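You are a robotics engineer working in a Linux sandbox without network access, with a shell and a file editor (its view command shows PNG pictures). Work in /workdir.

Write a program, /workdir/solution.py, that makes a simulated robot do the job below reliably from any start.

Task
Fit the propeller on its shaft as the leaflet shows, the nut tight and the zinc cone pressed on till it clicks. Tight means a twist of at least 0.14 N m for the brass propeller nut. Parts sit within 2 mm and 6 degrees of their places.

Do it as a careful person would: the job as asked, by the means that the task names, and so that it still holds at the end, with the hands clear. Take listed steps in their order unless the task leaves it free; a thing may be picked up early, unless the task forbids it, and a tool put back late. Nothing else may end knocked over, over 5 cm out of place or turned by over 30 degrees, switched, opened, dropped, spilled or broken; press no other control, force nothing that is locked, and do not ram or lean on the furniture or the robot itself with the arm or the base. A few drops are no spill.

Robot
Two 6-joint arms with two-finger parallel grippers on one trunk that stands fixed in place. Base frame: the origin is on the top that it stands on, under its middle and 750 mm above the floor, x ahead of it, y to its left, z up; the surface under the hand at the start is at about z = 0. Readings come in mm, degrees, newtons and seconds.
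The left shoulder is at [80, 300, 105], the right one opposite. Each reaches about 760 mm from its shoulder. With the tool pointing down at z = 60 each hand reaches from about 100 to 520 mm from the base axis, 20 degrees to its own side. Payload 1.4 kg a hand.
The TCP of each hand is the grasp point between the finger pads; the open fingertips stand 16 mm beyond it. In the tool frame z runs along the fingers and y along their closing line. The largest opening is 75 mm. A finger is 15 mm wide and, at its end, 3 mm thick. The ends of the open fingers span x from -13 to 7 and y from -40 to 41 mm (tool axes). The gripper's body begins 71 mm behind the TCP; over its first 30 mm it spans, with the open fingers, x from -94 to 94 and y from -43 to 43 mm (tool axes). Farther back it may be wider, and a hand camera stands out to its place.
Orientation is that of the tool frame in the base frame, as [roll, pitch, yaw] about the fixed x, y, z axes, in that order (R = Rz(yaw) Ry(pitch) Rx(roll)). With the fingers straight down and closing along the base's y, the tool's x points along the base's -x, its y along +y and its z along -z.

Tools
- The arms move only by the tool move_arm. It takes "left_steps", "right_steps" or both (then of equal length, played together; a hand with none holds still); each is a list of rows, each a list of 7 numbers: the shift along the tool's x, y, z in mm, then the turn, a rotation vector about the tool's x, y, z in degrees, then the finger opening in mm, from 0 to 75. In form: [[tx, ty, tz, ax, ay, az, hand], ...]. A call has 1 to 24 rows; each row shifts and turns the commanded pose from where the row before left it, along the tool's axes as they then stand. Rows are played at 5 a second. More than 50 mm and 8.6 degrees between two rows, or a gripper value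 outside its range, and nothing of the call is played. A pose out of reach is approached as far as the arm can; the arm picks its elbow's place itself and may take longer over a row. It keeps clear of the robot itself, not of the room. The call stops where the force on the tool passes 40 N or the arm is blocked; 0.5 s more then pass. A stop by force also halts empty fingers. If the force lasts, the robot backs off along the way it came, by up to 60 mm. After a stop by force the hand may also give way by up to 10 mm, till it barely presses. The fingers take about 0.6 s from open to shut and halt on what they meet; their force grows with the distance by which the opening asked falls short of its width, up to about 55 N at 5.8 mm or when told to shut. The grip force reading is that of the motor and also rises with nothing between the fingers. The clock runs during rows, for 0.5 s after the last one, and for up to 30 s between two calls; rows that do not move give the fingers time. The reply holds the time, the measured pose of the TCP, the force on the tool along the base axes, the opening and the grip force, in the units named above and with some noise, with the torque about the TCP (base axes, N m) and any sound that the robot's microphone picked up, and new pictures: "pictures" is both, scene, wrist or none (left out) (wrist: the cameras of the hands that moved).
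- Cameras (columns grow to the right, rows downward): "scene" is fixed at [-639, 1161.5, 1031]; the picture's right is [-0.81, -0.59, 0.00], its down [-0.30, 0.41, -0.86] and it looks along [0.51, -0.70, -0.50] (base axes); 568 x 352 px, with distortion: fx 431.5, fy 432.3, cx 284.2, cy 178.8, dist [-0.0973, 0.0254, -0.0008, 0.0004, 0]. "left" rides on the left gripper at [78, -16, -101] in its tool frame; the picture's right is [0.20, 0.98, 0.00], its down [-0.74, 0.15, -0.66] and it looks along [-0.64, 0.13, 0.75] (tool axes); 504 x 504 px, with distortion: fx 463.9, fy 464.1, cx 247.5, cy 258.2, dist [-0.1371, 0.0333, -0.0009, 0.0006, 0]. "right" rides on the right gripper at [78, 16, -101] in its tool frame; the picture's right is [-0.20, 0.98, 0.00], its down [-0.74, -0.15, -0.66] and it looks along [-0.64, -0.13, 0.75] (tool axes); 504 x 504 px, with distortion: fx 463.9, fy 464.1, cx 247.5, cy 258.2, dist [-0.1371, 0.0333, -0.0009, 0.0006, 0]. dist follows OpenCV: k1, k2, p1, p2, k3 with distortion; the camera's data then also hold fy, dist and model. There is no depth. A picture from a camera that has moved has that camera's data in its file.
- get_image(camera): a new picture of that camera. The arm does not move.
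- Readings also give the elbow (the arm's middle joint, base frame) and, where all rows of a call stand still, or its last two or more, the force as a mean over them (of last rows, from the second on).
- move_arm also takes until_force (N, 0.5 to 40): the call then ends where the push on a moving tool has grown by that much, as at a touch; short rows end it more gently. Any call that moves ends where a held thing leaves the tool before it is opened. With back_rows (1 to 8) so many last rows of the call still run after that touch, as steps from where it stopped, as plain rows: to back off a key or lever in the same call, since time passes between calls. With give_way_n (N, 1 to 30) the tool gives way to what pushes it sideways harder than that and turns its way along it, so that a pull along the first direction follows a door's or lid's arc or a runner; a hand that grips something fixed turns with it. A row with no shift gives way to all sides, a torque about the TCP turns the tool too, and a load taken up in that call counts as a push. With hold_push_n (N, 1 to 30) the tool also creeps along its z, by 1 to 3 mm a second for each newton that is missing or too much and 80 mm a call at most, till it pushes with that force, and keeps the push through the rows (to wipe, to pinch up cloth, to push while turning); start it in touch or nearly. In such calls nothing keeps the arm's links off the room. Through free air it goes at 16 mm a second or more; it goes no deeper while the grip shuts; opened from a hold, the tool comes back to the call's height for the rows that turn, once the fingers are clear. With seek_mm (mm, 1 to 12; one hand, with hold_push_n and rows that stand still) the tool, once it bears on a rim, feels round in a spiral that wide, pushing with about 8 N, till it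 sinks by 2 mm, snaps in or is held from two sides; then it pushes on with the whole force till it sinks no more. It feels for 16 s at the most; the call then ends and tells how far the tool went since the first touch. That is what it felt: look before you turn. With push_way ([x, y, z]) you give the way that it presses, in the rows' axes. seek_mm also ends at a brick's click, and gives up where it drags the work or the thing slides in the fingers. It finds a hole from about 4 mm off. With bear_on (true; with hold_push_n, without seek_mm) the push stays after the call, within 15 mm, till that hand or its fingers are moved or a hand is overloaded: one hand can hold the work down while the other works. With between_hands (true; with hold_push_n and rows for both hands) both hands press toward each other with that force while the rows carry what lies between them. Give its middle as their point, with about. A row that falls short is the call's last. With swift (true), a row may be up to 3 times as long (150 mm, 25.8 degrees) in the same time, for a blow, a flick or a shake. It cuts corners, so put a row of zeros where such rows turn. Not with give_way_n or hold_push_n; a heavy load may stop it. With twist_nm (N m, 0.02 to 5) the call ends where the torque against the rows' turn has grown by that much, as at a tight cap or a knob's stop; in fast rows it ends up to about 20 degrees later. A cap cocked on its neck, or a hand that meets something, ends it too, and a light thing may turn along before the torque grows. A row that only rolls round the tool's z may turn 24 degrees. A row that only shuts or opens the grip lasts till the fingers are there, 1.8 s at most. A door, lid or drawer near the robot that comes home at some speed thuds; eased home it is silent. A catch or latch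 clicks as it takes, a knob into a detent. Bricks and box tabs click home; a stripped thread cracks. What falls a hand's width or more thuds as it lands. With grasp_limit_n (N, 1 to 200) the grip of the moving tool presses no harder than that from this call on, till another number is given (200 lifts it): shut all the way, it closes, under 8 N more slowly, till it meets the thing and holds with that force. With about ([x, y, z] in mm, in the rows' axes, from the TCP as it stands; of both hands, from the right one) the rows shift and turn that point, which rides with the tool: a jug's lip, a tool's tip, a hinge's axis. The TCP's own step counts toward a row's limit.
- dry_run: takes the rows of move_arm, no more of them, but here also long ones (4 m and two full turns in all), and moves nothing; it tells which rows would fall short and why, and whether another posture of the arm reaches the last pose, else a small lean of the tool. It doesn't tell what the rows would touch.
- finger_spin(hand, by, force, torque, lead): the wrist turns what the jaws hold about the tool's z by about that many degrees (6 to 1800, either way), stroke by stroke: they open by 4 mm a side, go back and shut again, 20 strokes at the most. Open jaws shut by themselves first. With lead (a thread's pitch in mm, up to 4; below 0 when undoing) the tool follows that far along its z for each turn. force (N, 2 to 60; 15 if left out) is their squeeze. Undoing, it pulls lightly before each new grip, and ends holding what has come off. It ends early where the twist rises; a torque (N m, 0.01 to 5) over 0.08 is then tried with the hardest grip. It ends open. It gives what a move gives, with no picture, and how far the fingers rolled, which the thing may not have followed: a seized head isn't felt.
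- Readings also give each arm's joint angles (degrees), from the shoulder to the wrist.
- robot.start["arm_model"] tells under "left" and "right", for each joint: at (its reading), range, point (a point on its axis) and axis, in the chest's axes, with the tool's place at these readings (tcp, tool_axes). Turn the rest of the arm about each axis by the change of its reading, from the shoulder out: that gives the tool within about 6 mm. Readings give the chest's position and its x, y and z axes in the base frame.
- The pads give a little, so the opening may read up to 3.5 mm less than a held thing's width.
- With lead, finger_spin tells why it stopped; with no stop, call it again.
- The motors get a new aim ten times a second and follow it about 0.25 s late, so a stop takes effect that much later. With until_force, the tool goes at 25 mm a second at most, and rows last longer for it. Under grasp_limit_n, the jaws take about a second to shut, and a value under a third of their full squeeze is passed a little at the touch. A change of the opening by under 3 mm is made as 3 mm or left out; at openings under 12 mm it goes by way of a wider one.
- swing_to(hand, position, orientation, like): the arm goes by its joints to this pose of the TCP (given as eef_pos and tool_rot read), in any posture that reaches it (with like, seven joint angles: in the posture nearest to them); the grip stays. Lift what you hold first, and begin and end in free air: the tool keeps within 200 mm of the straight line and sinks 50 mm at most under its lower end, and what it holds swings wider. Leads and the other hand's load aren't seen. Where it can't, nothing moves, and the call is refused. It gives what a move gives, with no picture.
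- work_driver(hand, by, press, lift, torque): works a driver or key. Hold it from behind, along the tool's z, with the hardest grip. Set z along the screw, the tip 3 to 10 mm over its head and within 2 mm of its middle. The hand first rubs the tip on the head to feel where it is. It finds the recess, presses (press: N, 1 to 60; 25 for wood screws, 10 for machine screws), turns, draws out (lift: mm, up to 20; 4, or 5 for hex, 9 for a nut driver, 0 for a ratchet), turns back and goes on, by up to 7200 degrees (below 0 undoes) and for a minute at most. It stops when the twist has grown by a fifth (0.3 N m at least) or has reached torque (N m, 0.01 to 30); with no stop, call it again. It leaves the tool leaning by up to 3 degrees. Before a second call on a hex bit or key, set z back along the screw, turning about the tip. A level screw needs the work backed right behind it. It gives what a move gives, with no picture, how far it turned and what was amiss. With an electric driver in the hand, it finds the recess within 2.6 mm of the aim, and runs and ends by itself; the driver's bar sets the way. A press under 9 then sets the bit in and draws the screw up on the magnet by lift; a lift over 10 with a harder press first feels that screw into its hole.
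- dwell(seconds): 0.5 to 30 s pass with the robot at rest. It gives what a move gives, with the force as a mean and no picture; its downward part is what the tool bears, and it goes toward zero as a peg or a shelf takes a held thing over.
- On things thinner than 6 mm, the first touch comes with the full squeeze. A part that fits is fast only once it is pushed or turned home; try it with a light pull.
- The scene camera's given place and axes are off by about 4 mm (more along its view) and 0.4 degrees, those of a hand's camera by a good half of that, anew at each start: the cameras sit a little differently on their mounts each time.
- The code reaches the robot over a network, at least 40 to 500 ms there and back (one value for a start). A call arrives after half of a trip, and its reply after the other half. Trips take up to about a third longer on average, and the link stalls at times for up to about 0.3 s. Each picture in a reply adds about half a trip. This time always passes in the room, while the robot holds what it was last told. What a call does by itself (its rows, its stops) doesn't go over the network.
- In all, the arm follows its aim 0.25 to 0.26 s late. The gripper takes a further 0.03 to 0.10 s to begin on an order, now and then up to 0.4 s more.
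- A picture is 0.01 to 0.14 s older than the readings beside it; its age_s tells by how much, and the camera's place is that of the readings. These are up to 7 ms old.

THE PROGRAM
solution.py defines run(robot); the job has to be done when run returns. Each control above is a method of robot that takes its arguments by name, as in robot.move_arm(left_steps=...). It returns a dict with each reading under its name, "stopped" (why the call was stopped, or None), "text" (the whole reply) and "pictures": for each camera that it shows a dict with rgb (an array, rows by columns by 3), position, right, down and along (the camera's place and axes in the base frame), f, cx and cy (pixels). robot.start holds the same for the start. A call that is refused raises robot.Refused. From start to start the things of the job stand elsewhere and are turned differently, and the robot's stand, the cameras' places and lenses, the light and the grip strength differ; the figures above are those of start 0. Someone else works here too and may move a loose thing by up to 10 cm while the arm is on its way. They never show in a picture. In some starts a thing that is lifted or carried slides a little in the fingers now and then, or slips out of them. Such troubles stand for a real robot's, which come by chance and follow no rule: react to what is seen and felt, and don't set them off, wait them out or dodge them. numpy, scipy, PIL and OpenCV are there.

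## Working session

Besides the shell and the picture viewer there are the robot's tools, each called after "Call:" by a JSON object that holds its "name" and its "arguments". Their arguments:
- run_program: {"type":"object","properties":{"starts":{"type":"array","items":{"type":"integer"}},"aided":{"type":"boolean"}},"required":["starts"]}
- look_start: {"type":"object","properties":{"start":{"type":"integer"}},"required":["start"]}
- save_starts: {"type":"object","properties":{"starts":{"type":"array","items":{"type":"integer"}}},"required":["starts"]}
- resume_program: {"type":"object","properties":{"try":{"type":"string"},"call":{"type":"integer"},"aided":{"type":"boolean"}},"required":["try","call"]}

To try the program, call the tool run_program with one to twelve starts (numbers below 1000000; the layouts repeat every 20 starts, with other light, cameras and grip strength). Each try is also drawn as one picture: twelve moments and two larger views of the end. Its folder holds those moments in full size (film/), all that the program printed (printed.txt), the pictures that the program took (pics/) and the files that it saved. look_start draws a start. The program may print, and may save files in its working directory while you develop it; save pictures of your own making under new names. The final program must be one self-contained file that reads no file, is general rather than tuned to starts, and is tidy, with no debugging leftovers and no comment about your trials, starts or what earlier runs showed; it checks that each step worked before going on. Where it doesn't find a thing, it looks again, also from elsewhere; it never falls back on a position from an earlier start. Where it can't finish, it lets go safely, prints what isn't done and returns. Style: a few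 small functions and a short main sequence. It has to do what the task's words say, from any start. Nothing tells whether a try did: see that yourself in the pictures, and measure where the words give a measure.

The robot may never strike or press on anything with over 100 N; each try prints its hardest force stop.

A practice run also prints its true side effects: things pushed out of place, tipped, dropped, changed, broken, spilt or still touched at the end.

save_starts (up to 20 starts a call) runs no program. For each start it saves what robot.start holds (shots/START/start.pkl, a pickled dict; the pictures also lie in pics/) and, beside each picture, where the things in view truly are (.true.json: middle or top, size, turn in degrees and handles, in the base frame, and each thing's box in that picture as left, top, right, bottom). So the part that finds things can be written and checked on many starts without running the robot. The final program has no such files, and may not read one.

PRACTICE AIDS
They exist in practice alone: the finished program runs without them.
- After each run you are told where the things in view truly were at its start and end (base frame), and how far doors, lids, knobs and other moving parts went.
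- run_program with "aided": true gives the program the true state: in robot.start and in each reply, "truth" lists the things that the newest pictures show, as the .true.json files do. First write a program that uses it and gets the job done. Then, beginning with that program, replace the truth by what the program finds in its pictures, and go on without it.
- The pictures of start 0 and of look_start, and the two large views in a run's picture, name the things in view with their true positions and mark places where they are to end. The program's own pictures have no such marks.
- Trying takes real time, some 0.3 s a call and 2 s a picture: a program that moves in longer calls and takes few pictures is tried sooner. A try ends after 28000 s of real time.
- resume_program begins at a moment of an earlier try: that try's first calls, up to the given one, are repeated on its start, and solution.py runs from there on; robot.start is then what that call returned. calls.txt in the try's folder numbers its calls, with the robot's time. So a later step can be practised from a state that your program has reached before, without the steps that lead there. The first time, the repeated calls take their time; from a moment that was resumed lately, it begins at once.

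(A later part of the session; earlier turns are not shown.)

```bash
cd /workdir; cat src/i_fit.py src/j_job.py
```

```text
# ---------------------------------------------------------------- putting a part on the shaft

THREAD_START, THREAD_PITCH = 11.5, 1.75


def see_shaft(bench, view):
    """How far from its known place the shaft appears in a view, as a shift; None if it doesn't show."""
    top = bench.stand.T @ up(TIP - 15)
    model = [body.moved(inv(top) @ thing.T, drawn=thing.name != "spacer") for thing in (bench.stand, *bench.parts)
             if thing not in bench.loose() for body in thing.model if body is not SHAFT]
    model.append(SHAFT.moved(up(15 - TIP)))
    T, score, _ = fit([view], model, snap(view, model, top, 7)[0], (2, 2, 2, .3, .3, .3), ((4, 3), (3, 2, 2)))
    log('   shaft', T[:3, 3] - top[:3, 3], 'score %.2f' % score)  #DEV
    note(view, model, T)  #DEV
    return T[:3, 3] - top[:3, 3] if score > .22 else None


def see_on_shaft(bench, view, part, heights, turns=(0,)):
    """Looks for a part at these heights over its seat; gives its pose as seen and its height, or None twice."""
    shift = see_shaft(bench, view)
    seat = pose(bench.stand.T[:3, 3] + (0 if shift is None else shift)) @ up(part.seat) @ spin("z", yaw_of(part.T))
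    fits = []
    for height, turn in product(heights, turns):
        model = part.model + [SHAFT.moved(up(-part.seat - height), drawn=False)] * (part.name != "cone")
        T = fit([view], model, seat @ up(height) @ spin("z", turn), (1, 1, 4, 2, 2, 10))[0]
        likely = norm((T - seat)[:2, 3]) < 4 and colour_match(view, part, T)[0] > .15
        fits.append((T, edge_match(view, model, T) * likely))
    T, score = best_of(fits)
    note(view, part.model, T)  #DEV
    log('   on shaft', part.name, parts_of(inv(seat) @ T), 'score %.2f' % score, 'true', true_offset(view.arm.reply, part))  #DEV
    return (T, (T - seat)[2, 3]) if score > (.5 if part.thin else .33) else (None, None)


def aim(bench, arm, part, hold, goal, shifts):
    """Looks at the held part over the shaft's tip; gives the hold, and the seat as it is seen from there."""
    lift = up(HOVER - part.seat)
    for _ in range(2):
        arm.slide(lift @ pose(np.mean(shifts or [[0, 0, 0]], 0)) @ goal @ hold)
        view = arm.look()
        hold = bench.held = in_hand(view, part, hold)
        view.hide(apply(arm.pose() @ inv(hold), part.skin))
        shows = view.at(view.free, view.pixel(apply(bench.stand.T, [[0, 0, TIP - 6]])))[0]
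        shift = see_shaft(bench, view) if shows else None
        shifts += [] if shift is None else [shift]
        log('   aim', part.name, (arm.pose() @ inv(hold) - pose(np.mean(shifts or [[0, 0, 0]], 0)) @ goal)[:3, 3] + [0, 0, part.seat], 'yaw %.0f' % yaw_of(arm.pose()), 'true', true_offset(arm.reply, part))  #DEV
    return hold, pose(np.mean(shifts or [[0, 0, 0]], 0)) @ goal


def height_of(arm, hold, seat):
    return (arm.pose() @ inv(hold) - seat)[2, 3]


def wiggle(arm, hold, radius, twist):
    """Works the held part down a little, in circles."""
    s = np.linspace(0, 1, 25)[1:]
    swell, phase = np.minimum(1, 5 * np.minimum(s, 1 - s)), 6 * np.pi * s
    shifts = np.c_[radius * swell * np.cos(phase), radius * swell * np.sin(phase), -5 * s]
    path = pose(shifts) @ arm.pose() @ inv(hold) @ spin("z", twist * np.sin(2 * np.pi * s)) @ hold
    arm.follow(arm.joints(path), 1.6, until_force=12)


def find_hole(bench, arm, part, hold):
    """Brings the part over the shaft's tip; where it lands on the tip, tries round about. Gives hold and seat."""
    goal, on_tip = seat_for(bench, arm, part, hold)[0], TIP - part.seat
    bench.go(arm, up(HOVER + 5 - part.seat) @ goal @ hold, part, hold)
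    step, shifts = 1.8 if part.seat > 130 else 4.5, []
    for way in [0, 0], [-1, 0], [1, 0], [0, 1], [0, -1], [-2, 0], [2, 0]:
        hold, seat = aim(bench, arm, part, hold, goal, shifts)
        seat = pose(step * apply(spin("z", yaw_of(seat @ hold)), [[*way, 0]])[0]) @ seat
        arm.approach(up(on_tip + 3) @ seat @ hold)
        log('   over', way, (arm.pose() @ inv(hold) - seat)[:3, 3], 'true', true_offset(arm.reply, part))  #DEV
        free = arm.sink(11, 1, 5)
        if 2 < on_tip - height_of(arm, hold, seat) < (6 if free else 9):
            wiggle(arm, hold, 1.2, 0)
            arm.sink(max(height_of(arm, hold, seat) - on_tip + 8, 1), 1, 6)
        log('   then', (arm.pose() @ inv(hold) - seat)[:3, 3] - [0, 0, on_tip], 'true', true_offset(arm.reply, part))  #DEV
        if height_of(arm, hold, seat) < on_tip - 6:
            return hold, seat
        arm.slide(up(8) @ arm.pose())
    raise Trouble(f"the {part.name} did not go over the shaft")


def lower(bench, arm, part, hold, seat):
    """Takes the part down the shaft, as far as it slides and the hand can follow."""
    heights = np.arange(height_of(arm, hold, seat), THREAD_START if part.name == "nut" else 0, -.5)
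    placed = pose(bench.stand.T[:3, 3] + up(part.seat)[:3, 3] - seat[:3, 3]) @ seat
    free = np.cumprod(room(arm, arm.joints(up(heights) @ placed @ hold), [bench.stand]) > -1) if len(heights) else []
    bottom = height_of(arm, hold, seat) - .5 * sum(free)
    for _ in range(6):
        arm.sink(height_of(arm, hold, seat) - bottom + .5, 2.5, 6)
        log('   height %.1f of %.1f' % (height_of(arm, hold, seat), bottom), 'true', true_offset(arm.reply, part))  #DEV
        if height_of(arm, hold, seat) < bottom + 5:
            return
        wiggle(arm, hold, 1.8, 6 * (part.name == "sleeve"))
        if height_of(arm, hold, seat) < bottom + 1:
            return


def press(arm):
    """Pushes the held cone down till it clicks; False if it doesn't."""
    for force in (20, 26, 32):
        if "snap" not in arm.heard and "click" not in arm.heard:
            arm.sink(12 + force / 4, 2, force)
            log('   pressed', arm.reply.get('heard'), arm.read('contact_force'))  #DEV
    if arm.read("contact_force")[2] > 10:
        arm.slide(up(2) @ arm.pose())
    return "snap" in arm.heard or "click" in arm.heard


def let_go(bench, arm, part):
    """Opens the hand and draws it off upward."""
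    arm.fingers(max(part.opening, arm.opening))
    bench.held = None
    rise(arm, height=HOVER + part.height / 2 if bench.on_shaft(arm.pose(), 40) else 70)


def put_on(bench, part):
    arm, hold = fetch(bench, part)
    arm.heard = ""
    hold, seat = find_hole(bench, arm, part, hold)
    if part.name == "cone":
        part.home = press(arm)
    else:
        lower(bench, arm, part, hold, seat)
    part.T = pose(bench.stand.T[:3, 3]) @ up(part.seat) @ spin("z", yaw_of(seat))
    let_go(bench, arm, part)


def make_safe(bench, part):
    """After trouble: lets go of the part where the shaft bears it, or else puts it down, and lifts the hand."""
    for arm in list(bench.out):
        if bench.held is not None:
            part.T, part.lost = arm.pose() @ inv(bench.held), True
            if arm.holding() and not (bench.on_shaft(part.T) and part.T[2, 3] < TIP - 4):
                put_down(bench, arm, part, bench.held)
        let_go(bench, arm, part)


def is_down(bench, part):
    """Whether a part that was let go at the shaft has reached its seat; the nut, its thread."""
    if part.T is None or not bench.on_shaft(part.T, 30):
        return False
    target = bench.stand.T[:3, 3] + [0, 0, (TIP + part.seat + part.height) / 2]
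    view = bench.view_of(next(iter(bench.out)), target, 240, 0, 10)
    rest = THREAD_START if part.name == "nut" else 0
    T, height = see_on_shaft(bench, view, part, [rest])
    if T is None:
        T, height = see_on_shaft(bench, view, part, np.arange(0, TIP + 2 - part.seat, 3.), (0, 30))
    part.lost = T is None
    if not part.lost:
        part.seen_at(pose(bench.stand.T[:3, 3]) @ up(part.seat + height) @ spin("z", yaw_of(T)))
    return not part.lost and height < rest + 3 and (part.home or part.name != "cone")


# ---------------------------------------------------------------- turning a part on the shaft

TIGHT, WIDE, BLADES_ON_LEAFLET = .4, 54, 90


def stroke_for(bench, part, opening):
    """The arm and hold that turn a seated part farthest at a time, and the range of the hand's yaw."""
    options = []
    for arm, pitch in product(bench.arms, range(15, 46, 5)):
        hold, yaws = up(part.grip + 1) @ tool([0, 0, 0], 0, pitch) @ pose(-PINCH), np.arange(-112, 113, 2.)
        yaws += arm.bearing(part.centre())
        hands = pose(bench.stand.T[:3, 3]) @ up(part.seat) @ spin("z", yaws) @ hold
        usable = np.isfinite(strain(arm, hands, 35))
        things = bench.things(arm, part, bench.other_hand, *bench.parts[2:])
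        usable[usable] = room(arm, arm.joints(hands[usable]), things, opening) > 8
        for run in np.split(yaws, np.flatnonzero(~usable)):
            if len(run) > 1:
                span = run[-1] - run[1]
                stroke = 120 if span >= 122 else 60
                middle = np.clip(arm.bearing(part.centre()), run[1] + stroke / 2, run[-1] - stroke / 2)
                merit = min(span, stroke + 10) - abs(pitch - 28) / 3 - abs(middle - arm.bearing(part.centre())) / 4
                options.append(((arm, hold, middle - stroke / 2, middle + stroke / 2), merit))
    if not options:
        raise Trouble(f"no hand can turn the {part.name}")
    return best_of(options)[0]


def swing(arm, foot, yaw):
    """Turns the gripped part, bearing on it lightly. Gives the angle, clockwise, and whether the twist ended it."""
    s, start = np.linspace(0, 1, 25)[1:], yaw_of(arm.pose())
    turn = spin("z", wrap(yaw - start) * s)
    free = arm.follow(arm.joints(pose(foot) @ up(-s) @ turn @ pose(-foot) @ arm.pose()), twist_nm=TIGHT)
    return wrap(start - yaw_of(arm.pose())), not free


def see_seated(bench, arm, part):
    """Updates the height and turn of a part on the shaft; gives its foot as it is seen from the hand."""
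    for _ in range(2):
        view = arm.look()
        T, height = see_on_shaft(bench, view, part, part.T[2, 3] - part.seat + np.array([0, 2, -2]), (0, 20, -20))
        if T is not None:
            part.T = pose(bench.stand.T[:3, 3]) @ up(part.seat + height) @ spin("z", yaw_of(T))
            return T[:3, 3]
        arm.slide(up(6) @ arm.pose())
    raise Trouble(f"the {part.name} is not seen on the shaft")


def set_blades(bench, propeller):
    """Turns the propeller by its hub until the blades stand over the plate as on the leaflet."""
    arm, hold, least, most = stroke_for(bench, propeller, OPEN)
    log('   strokes', arm.side, 'pitch %.0f' % (180 - tilt_of(hold)), least, most)  #DEV
    middle, arm.opening = (least + most) / 2, OPEN
    bench.go(arm, up(50) @ pose(propeller.T[:3, 3]) @ spin("z", middle) @ hold)
    for stroke in range(8):
        arm.slide(up(12) @ pose(propeller.T[:3, 3]) @ spin("z", middle) @ hold)
        foot = see_seated(bench, arm, propeller)
        lack = wrap(yaw_of(bench.stand.T) + BLADES_ON_LEAFLET - yaw_of(propeller.T))
        log('   blades lack %.1f' % lack, 'true', true_offset(arm.reply, propeller), TRUE['stand']['yaw'])  #DEV
        if abs(lack) < 1.5 + stroke / 3:
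            return let_go(bench, arm, propeller)
        turn = np.clip(lack, least - most, most - least)
        for height in (12, 0):
            arm.slide(up(height) @ pose(foot) @ spin("z", middle - turn / 2) @ hold, 12, until_force=12)
        arm.fingers(0)
        turned, _ = swing(arm, foot, yaw_of(arm.pose()) + turn)
        log('   turned %.0f of %.0f' % (-turned, turn), arm.read('gripper_width'), arm.read('contact_force'))  #DEV
        propeller.T = propeller.T @ spin("z", -turned)
        arm.fingers(OPEN)
        arm.slide(up(12) @ arm.pose())
    raise Trouble("the blades did not come to stand as on the leaflet")


def by_flats(nut, foot, hold, most):
    """The hand's pose at the nut's flats, turned back as far as it may be."""
    return pose(foot) @ spin("z", most + 4 - (most + 4 - yaw_of(nut.T) - 30) % 60) @ hold


def tighten(bench, nut):
    """Turns the nut down stroke by stroke, until it has twice withstood the full twist on its seat."""
    arm, hold, least, most = stroke_for(bench, nut, WIDE)
    log('   strokes', arm.side, 'pitch %.0f' % (180 - tilt_of(hold)), least, most)  #DEV
    foot, stops, doubt = nut.T[:3, 3], 0, True
    bench.go(arm, up(30) @ by_flats(nut, foot, hold, most))
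    arm.opening = WIDE
    for stroke in range(80):
        arm.slide(by_flats(nut, foot, hold, most))
        if doubt or stroke % 4 == 0:
            foot = see_seated(bench, arm, nut)
        if stops >= 2 and nut.T[2, 3] < nut.seat + 2.6:
            return let_go(bench, arm, nut)
        if stops > 4:
            raise Trouble("the nut jammed before it was down")
        arm.slide(by_flats(nut, foot, hold, most), 5)
        doubt = abs(arm.fingers(0) - nut.width + 1) > 1.8
        if not doubt:
            turned, doubt = swing(arm, foot, least)
            log('   stroke', stroke, 'w', arm.read('gripper_width'), 'turned %.0f' % turned, doubt, 'M', arm.read('ft_torque') * 100, 'F', arm.read('contact_force'), 'true', true_offset(arm.reply, nut))  #DEV
            stops = stops * (turned < 20) + doubt
            sunk = up(-min(THREAD_PITCH * turned / 360, max(nut.T[2, 3] - nut.seat, 0)))
            foot, nut.T = apply(sunk, [foot])[0], sunk @ pose(nut.T[:3, 3]) @ spin("z", yaw_of(arm.pose()) - 30)
        else: log('   not flats', arm.read('gripper_width'))  #DEV
        arm.fingers(WIDE)
    raise Trouble("the nut did not come tight")


# ---------------------------------------------------------------- the job

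ATTEMPTS = 10


def fit_part(bench, part):
    """Puts a part on the shaft, unless it is there already, and sees that it is down."""
    if not is_down(bench, part):
        put_on(bench, part)
        if not is_down(bench, part):
            raise Trouble("it is not down on its seat")
    if part.name == "nut":
        tighten(bench, part)
    part.T[2, 3], part.fitted = part.seat, True


def persist(step, bench, part):
    """Does a step; after trouble, lets go and begins it anew from how things stand. False if it never works."""
    for attempt in range(ATTEMPTS):
        try:
            if attempt:
                make_safe(bench, part)
            step(bench, part)
            return True
        except Trouble as trouble:
            print(f"{part.name}: {trouble}")
            log('!! TROUBLE', trouble)  #DEV
    return False


def clear_hands(bench):
    """Lets go of what is still held and draws the hands back, as far as that can be done."""
    for _ in range(3):
        try:
            for part in bench.loose()[:1]:
                make_safe(bench, part)
            for arm in list(bench.out):
                bench.park(arm)
            return
        except Trouble as trouble:
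            print(f"clearing the hands: {trouble}")


def run(robot):
    robot = Rec(robot)  #DEV
    bench = Bench(robot)
    try:
        survey(bench)
        for part in bench.parts:
            log('==', part.name)  #DEV
            STATES.append(state_of(bench))  #DEV
            if not persist(fit_part, bench, part):
                raise Trouble(f"the {part.name} could not be fitted")
            if part.name == "propeller" and not persist(set_blades, bench, part):
                print("Not done: the blades are not turned as on the leaflet.")
        import resource; log('== DONE', time.process_time(), resource.getrusage(0).ru_maxrss // 1024, 'MB')  #DEV
    except Trouble as trouble:
        print(f"Stopped: {trouble}. Not fitted: {', '.join(part.name for part in bench.loose())}.")
        log('!! FAILED', trouble)  #DEV
    except Exception: import traceback; log('!! FAILED', traceback.format_exc()); print('CRASH')  #DEV
    clear_hands(bench)
    robot.save(states=STATES, notes=save_notes(), poses=POSES)  #DEV
```

```bash
cd /workdir; cat src/a_geom.py src/b_view.py src/c_arm.py
```

```text
"""Fits the propeller: washer, propeller, sleeve, spacer, lock washer, nut and cone, in that order.

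The things are found by fitting the edges of their shapes to the hand cameras' pictures; views of the shaft stand from
several sides also give each joint's offset. Each part is then picked up, seen in the fingers, lowered over the shaft
and seen on its seat before the next one is fetched. The nut is turned until it withstands the full twist, and the cone
is pressed until it clicks.

Lengths are in mm, angles in degrees; a pose is a 4 x 4 matrix in the base frame.
"""
from functools import cached_property
from itertools import product

import cv2
import numpy as np
from numpy.linalg import inv, norm
from scipy.optimize import least_squares
from scipy.spatial.transform import Rotation

RANDOM = np.random.default_rng(1)


class Trouble(Exception):
    """A step did not work."""


# ---------------------------------------------------------------- poses

def pose(shift=(0, 0, 0), turn=(0, 0, 0)):
    """Pose (or array of poses) from a shift and a rotation vector."""
    shift, turn = np.broadcast_arrays(np.asarray(shift, float), np.asarray(turn, float))
    T = np.zeros(shift.shape[:-1] + (4, 4))
    R = Rotation.from_rotvec(np.radians(turn).reshape(-1, 3)).as_matrix()
    T[..., :3, :3] = R.reshape(T.shape[:-2] + (3, 3))
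    T[..., :3, 3], T[..., 3, 3] = shift, 1
    return T


def spin(axis, angle):
    return pose(turn=np.multiply.outer(angle, np.eye(3)["xyz".index(axis)]))


def up(height):
    return pose(np.multiply.outer(height, [0, 0, 1]))


def parts_of(T):
    """Shift and rotation vector of a pose, as six numbers."""
    turn = Rotation.from_matrix(T[..., :3, :3].reshape(-1, 3, 3)).as_rotvec(degrees=True)
    return np.concatenate([T[..., :3, 3], turn.reshape(T.shape[:-2] + (3,))], -1)


def apply(T, points):
    return np.asarray(points, float) @ np.swapaxes(T[..., :3, :3], -1, -2) + T[..., None, :3, 3]


def unit(v):
    return v / (norm(v, axis=-1, keepdims=True) + 1e-12)


def tilt_of(T):
    return np.degrees(np.arccos(np.clip(T[..., 2, 2], -1, 1)))


def yaw_of(T):
    """The turn about z, going by the y axis."""
    return np.degrees(np.arctan2(-T[..., 0, 1], T[..., 1, 1]))


def wrap(angle, period=360):
    return (angle + period / 2) % period - period / 2


def grid(*axes):
    return np.stack(np.meshgrid(*axes, indexing="ij"), -1).reshape(-1, len(axes)).astype(float)


def along(corners, step):
    """Points about `step` apart on a broken line, and the line's direction at each."""
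    corners = np.asarray(corners, float)
    legs = np.diff(corners, axis=0)
    ends = np.r_[0, np.cumsum(norm(legs, axis=1))]
    count = max(1, round(ends[-1] / step))
    s = (np.arange(count) + .5) * ends[-1] / count
    leg = np.searchsorted(ends, s) - 1
    return corners[leg] + unit(legs)[leg] * (s - ends[leg])[:, None], unit(legs)[leg]


# ---------------------------------------------------------------- shapes

class Body:
    """A round or many-sided solid (or hole) about z, given by (height, radius) pairs and placed by `at`.

    A four-sided one may be `longer` in y. Its edges are sampled `step` apart, and are looked for if it is `drawn`.
    """

    def __init__(self, profile, sides=0, hole=False, at=np.eye(4), longer=0, step=1.5, drawn=True):
        profile = np.array(profile, float)
        self.z, self.r = profile.T
        self.sides, self.hole, self.at, self.longer, self.step, self.drawn = sides, hole, at, longer, step, drawn
        self.back = None if np.allclose(at, np.eye(4)) else inv(at)
        self.wall, self.wall_way = along(profile, .2)
        sharp = np.r_[True, np.abs(np.diff(np.arctan2(np.diff(self.r), np.diff(self.z)))) > .45, True]
        lines = [self.loop(z, r) for z, r in profile[sharp] if r > 2]
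        if sides:
            lines += list(np.stack([self.loop(z, r)[1:] for z, r in profile], 1))
        self.creases = [along(line, step) for line in lines]

    def moved(self, T, drawn=True):
        profile = np.c_[self.z, self.r]
        return Body(profile, self.sides, self.hole, T @ self.at, self.longer, self.step, self.drawn and drawn)

    def loop(self, z, r):
        count = self.sides or 72
        a = (np.arange(count + 1) + .5) * 2 * np.pi / count
        r = r / np.cos(np.pi / count)
        return apply(self.at, np.c_[r * np.cos(a), r * np.sin(a) + self.longer * np.sign(np.sin(a)), 0 * a + z])

    def surface(self, step, inset=0):
        levels = np.linspace(0, len(self.wall) - 1, 2 + int(len(self.wall) / 5 / step), dtype=int)
        return np.vstack([along(self.loop(z, max(r - inset, .1)), step)[0] for z, r in self.wall[levels]])

    def gap(self, points):
        """About how far the points lie outside; below zero inside."""
        points = points if self.back is None else apply(self.back, points)
        x, y, z = np.abs(points[..., 0]), np.abs(points[..., 1]), points[..., 2]
        if self.sides == 4:
            r = np.maximum(x, y - self.longer)
        else:
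            r = np.maximum(x, .5 * x + .866 * y) if self.sides else np.sqrt(x * x + y * y)
        return np.maximum(r - np.interp(z, self.z, self.r), np.maximum(self.z[0] - z, z - self.z[-1]))

    def edges(self, eye):
        """Points and directions of the creases and of the outline as seen from `eye`."""
        if self.sides or self.hole:
            return self.creases
        (z, r), (dz, dr), e = self.wall.T, self.wall_way.T, apply(inv(self.at), [eye])[0]
        c = (r + dr / dz * (e[2] - z)) / np.hypot(e[0], e[1])
        z, r, dz, dr, c = (v[np.abs(c) < 1] for v in (z, r, dz, dr, c))
        found = list(self.creases)
        for side in (1, -1):
            a = np.arctan2(e[1], e[0]) + side * np.arccos(c)
            points = np.c_[r * np.cos(a), r * np.sin(a), z]
            ways = unit(np.cross(np.c_[dz * np.cos(a), dz * np.sin(a), -dr], e - points))
            length = np.cumsum(norm(np.diff(points, axis=0, prepend=points[:1]), axis=1))
            kept = np.diff(np.round(length / self.step), prepend=0) > 0
            found.append((apply(self.at, points[kept]), ways[kept] @ self.at[:3, :3].T))
        return found


def gap_to(model, points):
    gap = np.inf
    for body in model:
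        gap = np.maximum(gap, -body.gap(points)) if body.hole else np.minimum(gap, body.gap(points))
    return gap


def outline(model, eye):
    """The edges of a model that can be seen from `eye`, a point in the model's frame."""
    points, ways = (np.vstack(v) for v in zip(*[edge for body in model if body.drawn for edge in body.edges(eye)]))
    sight = points[:, None] + unit(eye - points)[:, None] * np.geomspace(.7, np.ptp(points), 36)[:, None]
    seen = gap_to(model, sight).min(1) > -.2
    return points[seen], ways[seen]


def rod(radius, low, high, sides=0, **options):
    return Body([(low, radius), (high, radius)], sides, **options)


def disc(radius, low, high):
    """A disc whose rims are a little rounded."""
    return Body([(low + .2, radius - .3), (low + 1.1, radius), (high - 1.1, radius), (high - .2, radius - .3)])


def ring(outer, height, inner, chamfer):
    bore = [(0, inner + chamfer), (chamfer, inner), (height - chamfer, inner), (height, inner + chamfer)]
    return [disc(outer, 0, height), Body(bore, hole=True)]


SHAFT = Body([(47.6, 8), (124, 8), (126.2, 5.9), (158.6, 5.9), (160, 4.8)])
BOSS = Body([(12.1, 40.7), (18.1, 40.7), (21.9, 33.3), (43.4, 28.6)], step=2.5)
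BOLTS = [rod(6, 12.1, 20, at=pose(at)) for at in grid([-63.2, 63.2], [-53, 53], [0])]
STAND = [rod(80, 0, 12.1, 4, longer=-10, step=4), BOSS, rod(12.4, 43.4, 47.6), SHAFT,
         *[rod(8.8, 12.1, 13.2, at=bolt.at, step=3) for bolt in BOLTS]]
LETTERING = grid(np.arange(-40, 41), np.arange(-60, -53), [14])
BOARD = [rod(130, 0, 9, 4, longer=-10, step=4)]
PEGS = {"left": [rod(7, 9, 21, at=pose([10, 0, 0]))],
        "right": [rod(10, 9, 22, at=pose([-30, 70, 0])), *[rod(6, 9, 17, at=pose([70, y, 0])) for y in (70, -70)]]}
LEAFLET = [rod(141, -3, 0, 4, longer=69, step=6, at=pose([-48, 0, 132.5], [0, -70, 0]))]
DOME = np.sin(np.radians(np.arange(0, 90, 1.5)))
CONE = [Body([(0, 16.15), *zip(10 + 22.3 * DOME, 16.15 * (1 - DOME ** 2) ** .65)]),
        Body([(0, 7.5), (1.3, 6.2), (18, 6.2)], hole=True)]
NUT = [rod(12.72, 0, 12, 6), rod(6.2, 0, 12, hole=True)]
SLEEVE = [Body([(0, 9.4), (3, 11.6), (44.5, 11.6)], 4), disc(20, 44.2, 53.1), rod(9.1, 0, 2, 4, hole=True),
          Body([(0, 8.4), (52, 8.4), (53.1, 9.5)], hole=True)]
PROPELLER = [rod(27.6, 10, 56), rod(27, 0, 10, drawn=False), rod(12.4, 10, 56, 4, hole=True),
             *[rod(38, -1, 1, at=spin("z", a) @ pose([60, 0, 24], [24, 11, 0]), drawn=False) for a in (37, 157, 277)]]


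# ---------------------------------------------------------------- pictures

# Sections of a finger in the tool frame: z, least x, greatest x, inner and outer y beyond half the opening.
FINGER = np.array([[16, -4.9, 6, 0, 2.76], [2.6, -17, 6, 0, 5.16], [-10.9, -29.5, 6, .86, 7.57],
                   [-19.5, -37.2, 6, 1.38, 11], [-47, -62, 6, 3.1, 22.6], [-60, -72, 6, 3.5, 24]])
MOUNTS = {1: pose([78, -16, -100], [-34.35, -27.96, 74.7]), -1: pose([78, 16, -100], [-29.53, -36.25, 96.82])}
BLIND_ROW = 430
# Colours as log(red / green) and log(blue / green).
COLOURS = {"table": [(-.21, .05)], "wood": [(.195, -.37), (.1, -.29), (.27, -.52)],
           "blue": [(-.22, .19), (-.38, .28), (-.11, .16)], "grey": [(-.06, .02), (.02, -.08)],
           "brass": [(.24, -.75), (.07, -.55), (.4, -1.3)], "orange": [(.5, -.38), (.72, -.7), (.85, -1.2)]}


def chroma(rgb):
    logs = np.log(cv2.GaussianBlur(rgb, (0, 0), 1).astype(np.float32) + 6)
    return logs[..., [0, 2]] - logs[..., 1:2]


def colour_cast(rgb):
    """How far a camera's colours are off, going by the table and the boards."""
    offsets = np.vstack([chroma(rgb)[:300:3, ::3].reshape(-1, 2) - COLOURS[name][0] for name in ("table", "wood")])
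    casts = grid(*2 * [np.arange(-.15, .151, .01)])
    return max(casts, key=lambda cast: np.exp(-((offsets - cast) ** 2).sum(1) / .03 ** 2).sum())


def finger_corners(opening):
    """Corners by finger, section and corner."""
    z, far, near, inner, outer = FINGER.T
    corners = np.stack([np.c_[x, y + opening / 2, z] for x, y in
                        ((far, inner), (near, inner), (near, outer), (far, outer))], 1)
    return np.stack([corners, corners * [1, -1, 1]])


def finger_edges(opening, step, sections=len(FINGER)):
    lines = []
    for finger in finger_corners(opening)[:, :sections]:
        lines += [*np.swapaxes(finger, 0, 1), finger[0, [0, 1, 2, 3, 0]]]
    return [np.vstack(v) for v in zip(*[along(line, step) for line in lines])]


class View:
    """A picture from a hand's camera."""

    def __init__(self, picture, arm=None):
        self.rgb, self.arm = picture["rgb"], arm
        self.K = np.array([[picture["f"], 0, picture["cx"]], [0, picture["fy"], picture["cy"]], [0, 0, 1]])
        self.dist = np.array(picture["dist"], float)
        smooth = cv2.GaussianBlur(np.sqrt(self.rgb.astype(np.float32) + 8) * 16, (0, 0), .8)
        self.slopes = [cv2.Sobel(smooth, -1, dx, 1 - dx, scale=1 / 8) for dx in (1, 0)]
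        self.free = np.zeros(self.rgb.shape[:2], np.uint8)
        self.free[3:BLIND_ROW, 3:-3] = 1
        self.camera = np.eye(4)
        if arm:
            self.q = arm.now()
            self.place()
            hue = chroma(self.rgb) - arm.cast.astype(np.float32)
            self.colours = np.argmin([np.min([(hue[..., 0] - r) ** 2 + (hue[..., 1] - b) ** 2 for r, b in shades], 0)
                                      for shades in COLOURS.values()], 0).astype(np.uint8)
            fingers = self.finger_mask(float(arm.read("gripper_width")), arm.hand(self.q))
            self.free &= 1 - cv2.dilate(fingers, np.ones((7, 7)))

    def place(self):
        """Takes up the arm's latest calibration."""
        self.camera = inv(self.arm.hand(self.q) @ self.arm.mount)
        return self.camera

    def mask(self, colour):
        return (self.colours == list(COLOURS).index(colour)).astype(np.float32)

    def eye(self):
        return inv(self.camera)[:3, 3]

    def pixel(self, points):
        p = apply(self.camera, points)
        depth = np.maximum(p[..., 2], 1)
        x, y = p[..., 0] / depth, p[..., 1] / depth
        k1, k2, p1, p2, _ = self.dist
        r2 = np.minimum(x * x + y * y, 1.5)
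        scale = 1 + r2 * (k1 + r2 * k2) + 2 * (p1 * y + p2 * x)
        return np.stack([x * scale + p2 * r2, y * scale + p1 * r2], -1) * np.diag(self.K)[:2] + self.K[:2, 2]

    def ray(self, pixels):
        xy = cv2.undistortPoints(np.array(pixels, float).reshape(-1, 1, 2), self.K, self.dist)[:, 0]
        return unit(np.c_[xy, np.ones(len(xy))] @ self.camera[:3, :3])

    def on_level(self, pixels, height):
        rays = self.ray(pixels)
        return self.eye() + rays * (height - self.eye()[2]) / np.minimum(rays[:, 2:], -.01)

    def at(self, image, pixels):
        """Values of an image at pixels; zero where the view is blocked."""
        column, row = np.moveaxis(np.clip(np.round(pixels), 0, len(image) - 1).astype(int), -1, 0)
        return image[row, column] * self.free[row, column]

    def hull(self, points):
        return cv2.fillConvexPoly(np.zeros_like(self.free), cv2.convexHull(np.int32(self.pixel(points))), 1)

    def hide(self, points):
        """Leaves out what lies behind these points."""
        self.free &= 1 - cv2.dilate(self.hull(points), np.ones((5, 5)))

    def finger_mask(self, opening, hand):
        mask = np.zeros_like(self.free)
        for finger in finger_corners(opening):
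            for section in range(len(finger) - 1):
                cuts = np.linspace(finger[section], finger[section + 1], 4)
                for k in range(3):
                    pixels = self.pixel(apply(hand, cuts[k:k + 2].reshape(-1, 3)))
                    cv2.fillConvexPoly(mask, cv2.convexHull(np.int32(pixels * 16)), 1, 8, 4)
        return mask

    def edge(self, pixels, normals):
        """Contrast across the given normals."""
        where = pixels.astype(np.float32)
        gx, gy = (cv2.remap(g, where, None, cv2.INTER_CUBIC) for g in self.slopes)
        nx, ny = normals[..., :1], normals[..., 1:]
        contrast = norm(gx * nx + gy * ny, axis=-1) - norm(gx * ny - gy * nx, axis=-1)
        return np.maximum(contrast, 0) * self.at(self.free, pixels)

    @cached_property
    def contrasts(self):
        """How clear an edge there is at or beside each pixel, for eight directions."""
        (gx, gy), angles = self.slopes, np.arange(8) * np.pi / 8
        across = np.array([norm(gx * np.float32(np.cos(a)) + gy * np.float32(np.sin(a)), axis=-1) for a in angles])
        across = np.maximum(across - np.roll(across, 4, 0), 0) * self.free
        return np.array([cv2.dilate(np.uint8(255 * g / (g + 6)), np.ones((2, 2))) for g in across])

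    def trace(self, T, points, ways):
        """Pixels of edge points, and the edges' normals in the picture."""
        pixels = self.pixel(apply(T, points))
        way = unit(self.pixel(apply(T, points + .2 * ways)) - pixels)
        return pixels, way[:, ::-1] * [-1, 1]

    def nearest_edges(self, pixels, normals, reach):
        """Distance along each normal to a nearby edge in the picture, and how clear that edge is."""
        offsets = np.arange(-reach - .5, reach + .6, .5)
        g = self.edge(pixels[:, None] + offsets[:, None] * normals[:, None], normals[:, None])
        mid = g[:, 1:-1]
        merit = (mid >= g[:, :-2]) * (mid > g[:, 2:]) * mid / (mid + 6) * np.exp(-(offsets[1:-1] / reach) ** 2)
        i, j = np.arange(len(g)), merit.argmax(1)
        a, b, c = g[i, j], g[i, j + 1], g[i, j + 2]
        distance = offsets[j + 1] + np.clip(.25 * (a - c) / np.minimum(a - 2 * b + c, -1e-6), -.5, .5)
        return distance, (merit[i, j] > 0) * b * b / (b * b + 16)

    def outline(self, model, T):
        points, ways = outline(model, apply(inv(T), [self.eye()])[0])
        free = self.at(self.free, self.pixel(apply(T, points))) > 0
        return points[free], ways[free]


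def pull(view, edges, T, reach):
    """For each edge point: how it moves across its edge with the pose, how far off it lies, and how clear that is."""
    pixels, normals = view.trace(T, *edges)
    moved = view.pixel(apply(T, edges[0] + .05 * np.eye(3)[:, None]))
    slope = ((moved - pixels) * normals).sum(-1).T / .05
    return np.c_[slope, np.radians(np.cross(edges[0], slope))], *view.nearest_edges(pixels, normals, reach)


def align(edges, T, prior, sigma, reaches, axes=np.eye(4)):
    """Draws edges, given by view, onto those of the pictures.

    `sigma` is how far they may leave `prior`, along and about `axes`.
    Gives the pose, the share of the edges that match, and the information matrix.
    """
    scaled = np.kron(np.eye(2), axes[:3, :3].T @ T[:3, :3]) / np.array(sigma, float)[:, None]
    weight = scaled.T @ scaled
    views = [view for view in edges if len(edges[view][0]) >= 12]
    if not views:
        return T, 0., weight
    for reach in reaches:
        J, distance, clear = map(np.concatenate, zip(*[pull(view, edges[view], T, reach) for view in views]))
        back, step = parts_of(inv(T) @ prior), np.zeros(6)
        for scale in (1, .5, .25, .2):
            w = clear / (1 + ((distance - J @ step) / max(.5, reach * scale)) ** 2) ** 2
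            info = J.T @ (J * w[:, None]) + weight
            step = np.linalg.solve(info, J.T @ (w * distance) + weight @ back)
        T = T @ pose(step[:3], step[3:])
    return T, float(np.mean(clear * np.exp(-(distance - J @ step) ** 2))), info


def fit(views, model, T, sigma, reaches=((6, 4, 3), (3, 2, 2)), axes=np.eye(4)):
    prior = T
    for stage in reaches:
        T, score, info = align({view: view.outline(model, T) for view in views}, T, prior, sigma, stage, axes)
    return T, score, info


def snap(view, model, T, radius):
    """Shifts a model across the picture, by up to `radius` mm, to where its edges match best."""
    pixels, normals = view.trace(T, *view.outline(model, T))
    if len(pixels) < 12:
        return T, 0.
    middle, distance = pixels.mean(0), norm(T[:3, 3] - view.eye())
    reach = radius * view.K[0, 0] / distance
    shifts = grid(*2 * [np.linspace(-reach, reach, 2 * int(np.clip(reach / 3, 10, 25)) + 1)])
    column, row = np.clip(np.round(pixels + shifts[:, None]), 0, len(view.rgb) - 1).astype(int).T
    way = np.round(np.arctan2(normals[:, 1], normals[:, 0]) * 8 / np.pi).astype(int) % 8
    scores = view.contrasts[way[:, None], row, column].sum(0) / len(pixels) / 255
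    rays = view.ray([middle, middle + shifts[scores.argmax()]])
    return pose(distance * (rays[1] - rays[0])) @ T, scores.max()


def find_mount(picture, sign):
    """The camera's pose on the hand, from where the open fingers show."""
    view, hand = View(picture), inv(MOUNTS[sign])
    points, ways = finger_edges(OPEN, 1.2, sections=4)
    for reaches in ((16, 12, 8), (5, 3, 2, 2)):
        mask, (pixels, normals) = view.finger_mask(OPEN, hand), view.trace(hand, points, ways)
        rim = view.at(mask, pixels + 1.5 * normals) != view.at(mask, pixels - 1.5 * normals)
        hand = align({view: (points[rim], ways[rim])}, hand, inv(MOUNTS[sign]), (4, 4, 4, .2, .2, .2), reaches)[0]
    return inv(hand)


# ---------------------------------------------------------------- the arms

UPPER_ARM, FOREARM, WRIST = 264, 252.2, 74
SHOULDER, ELBOW_BEND = (20, 105), 13.75
WRIST_TO_TCP = pose([44, 0, 166.3])
TCP_TO_PADS = pose([2.7, 0, -3.8])
LOWEST, HIGHEST = np.array([[-140, -80, 25, -85, -80, -113], [140, 112, 168, 85, 80, 113]])
JOINT_SPREAD = np.array([1.7, .8, .8, 1.7, 1.7, 2.2])
OPEN, PINCH = 75, np.array([.5, 0, 12])


def tool(place, yaw=0, pitch=0):
    """A hand at `place`, its fingers raised by `pitch` from straight down toward the direction `yaw`."""
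    return pose(place) @ spin("z", yaw) @ spin("y", 180 - np.asarray(pitch))


def joints_of(T, base):
    """Joint angles for poses of the TCP; NaN where the arm is too short."""
    wrist = (T @ inv(WRIST_TO_TCP))[..., :3, 3] - base
    swing = np.arctan2(wrist[..., 1], wrist[..., 0])
    R = spin("z", -np.degrees(swing)) @ T
    slope = np.arctan2(R[..., 0, 2], R[..., 2, 2]) % (2 * np.pi)
    out = np.hypot(wrist[..., 0], wrist[..., 1]) - SHOULDER[0] - WRIST * np.sin(slope)
    high = wrist[..., 2] - SHOULDER[1] - WRIST * np.cos(slope)
    cos = (out ** 2 + high ** 2 - UPPER_ARM ** 2 - FOREARM ** 2) / (2 * UPPER_ARM * FOREARM)
    bend = np.arccos(np.where(np.abs(cos) <= 1, cos, np.nan))
    lean = np.arctan2(out, high) - np.arctan2(FOREARM * np.sin(bend), UPPER_ARM + FOREARM * np.cos(bend))
    bend = bend + np.radians(ELBOW_BEND)
    side, roll = -np.arcsin(np.clip(R[..., 1, 2], -1, 1)), np.arctan2(R[..., 1, 0], R[..., 1, 1])
    return np.degrees(np.stack([swing, lean, bend, slope - lean - bend, side, roll], -1))


def links_of(q, base):
    """Frames of the elbow, the forearm's end and the TCP for joint angles."""
    q = np.moveaxis(q, -1, 0)
    shoulder = pose(base) @ spin("z", q[0]) @ pose([SHOULDER[0], 0, SHOULDER[1]])
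    elbow = shoulder @ spin("y", q[1]) @ up(UPPER_ARM)
    end = elbow @ spin("y", q[2] - ELBOW_BEND) @ up(FOREARM)
    wrist = end @ spin("y", q[3] + ELBOW_BEND) @ up(WRIST)
    return elbow, end, wrist @ spin("x", q[4]) @ spin("z", q[5]) @ WRIST_TO_TCP


def rows_through(poses, opening):
    return [[*map(float, row), float(opening)] for row in parts_of(inv(poses[:-1]) @ poses[1:])]


class Arm:
    """One arm. Its poses are those of the real fingers: the readings, corrected by the joints' offsets."""

    def __init__(self, robot, side):
        self.robot, self.side, self.reply = robot, side, robot.start
        self.sign = 1 if side == "left" else -1
        self.base = np.array([60, 300 * self.sign, 0.])
        self.offsets, self.opening, self.heard, self.failed = np.zeros(6), OPEN, "", []
        self.mount = find_mount(robot.start["pictures"][side], self.sign)
        self.cast = colour_cast(robot.start["pictures"][side]["rgb"])

    def read(self, name):
        return np.array(self.reply[f"{self.side}_{name}"], float)

    def reading(self):
        turn = Rotation.from_euler("xyz", self.read("tool_rot"), degrees=True)
        return pose(self.read("eef_pos"), turn.as_rotvec(degrees=True))

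    def joints(self, T):
        return joints_of(T @ inv(TCP_TO_PADS), self.base) - self.offsets

    def hand(self, q):
        return links_of(q + self.offsets, self.base)[2] @ TCP_TO_PADS

    def now(self):
        return joints_of(self.reading(), self.base)

    def pose(self):
        return self.hand(self.now())

    def spare(self, T):
        """Degrees left to the nearest joint limit; below zero out of reach."""
        q = self.joints(T)
        return np.nan_to_num(np.minimum(q - LOWEST, HIGHEST - q).min(-1), nan=-99)

    def bearing(self, point):
        return np.degrees(np.arctan2(*(point - self.base)[1::-1]))

    def holding(self):
        return self.opening == 0 and self.read("gripper_width") > 10

    def play(self, rows, **options):
        """Plays rows. False if they end at a force or twist that was asked for; any other stop is trouble."""
        for first in range(0, len(rows), 24):
            try:
                self.reply = self.robot.move_arm(**{self.side + "_steps": rows[first:first + 24]}, **options)
            except self.robot.Refused as refusal:
                raise Trouble(f"a move was refused: {refusal}") from refusal
            self.heard += self.reply.get("heard") or ""
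            if self.reply["stopped"]:
                if "asked" not in self.reply["stopped"]:
                    raise Trouble(self.reply["stopped"])
                return False
        return True

    def follow(self, path, speed=35, **options):
        """Moves along joint angles, `speed` mm a row at most."""
        path = np.vstack([self.now(), path])
        if np.isnan(path).any():
            raise Trouble("a move is out of reach")
        steps = parts_of(inv(self.hand(path[:-1])) @ self.hand(path[1:]))
        length = np.r_[0, np.cumsum(np.maximum(norm(steps[:, :3], axis=1) / speed, norm(steps[:, 3:], axis=1) / 7))]
        at = np.linspace(0, length[-1], int(length[-1]) + 2)
        path = np.stack([np.interp(at, length, q) for q in path.T], 1)
        return self.play(rows_through(links_of(path, self.base)[2], self.opening), **options)

    def slide(self, T, speed=20, **options):
        """Moves the fingers in a straight line."""
        here = self.pose()
        way = parts_of(inv(here) @ T) * np.linspace(0, 1, 9)[1:, None]
        return self.follow(self.joints(here @ pose(way[:, :3], way[:, 3:])), speed, **options)

    def sink(self, depth, speed, force):
        """Goes straight down, or until the push has grown by `force`."""
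        return self.slide(up(-depth) @ self.pose(), speed, until_force=force)

    def approach(self, T):
        """Comes down to a pose exactly. Each try ends the same way, so that the joints' friction acts alike."""
        goal = self.joints(T)
        back = self.joints(up(4) @ T) - goal
        back += np.sign(back) * np.maximum([.3, 0, 0, .8, .8, .8] - np.abs(back), 0)
        self.slide(up(4) @ T)
        for _ in range(4):
            path = np.array([self.now(), goal + back, goal + back, goal + back / 2, goal])
            self.play(rows_through(links_of(path, self.base)[2], self.opening))
            if norm(apply(self.pose(), [PINCH]) - apply(T, [PINCH])) < .4:
                return

    def fingers(self, opening):
        self.opening = opening
        self.play([[0, 0, 0, 0, 0, 0, float(opening)]])
        return float(self.read("gripper_width"))

    def look(self):
        self.play([[0, 0, 0, 0, 0, 0, float(self.opening)]], pictures="wrist")
        return View(self.reply["pictures"][self.side], self)
```

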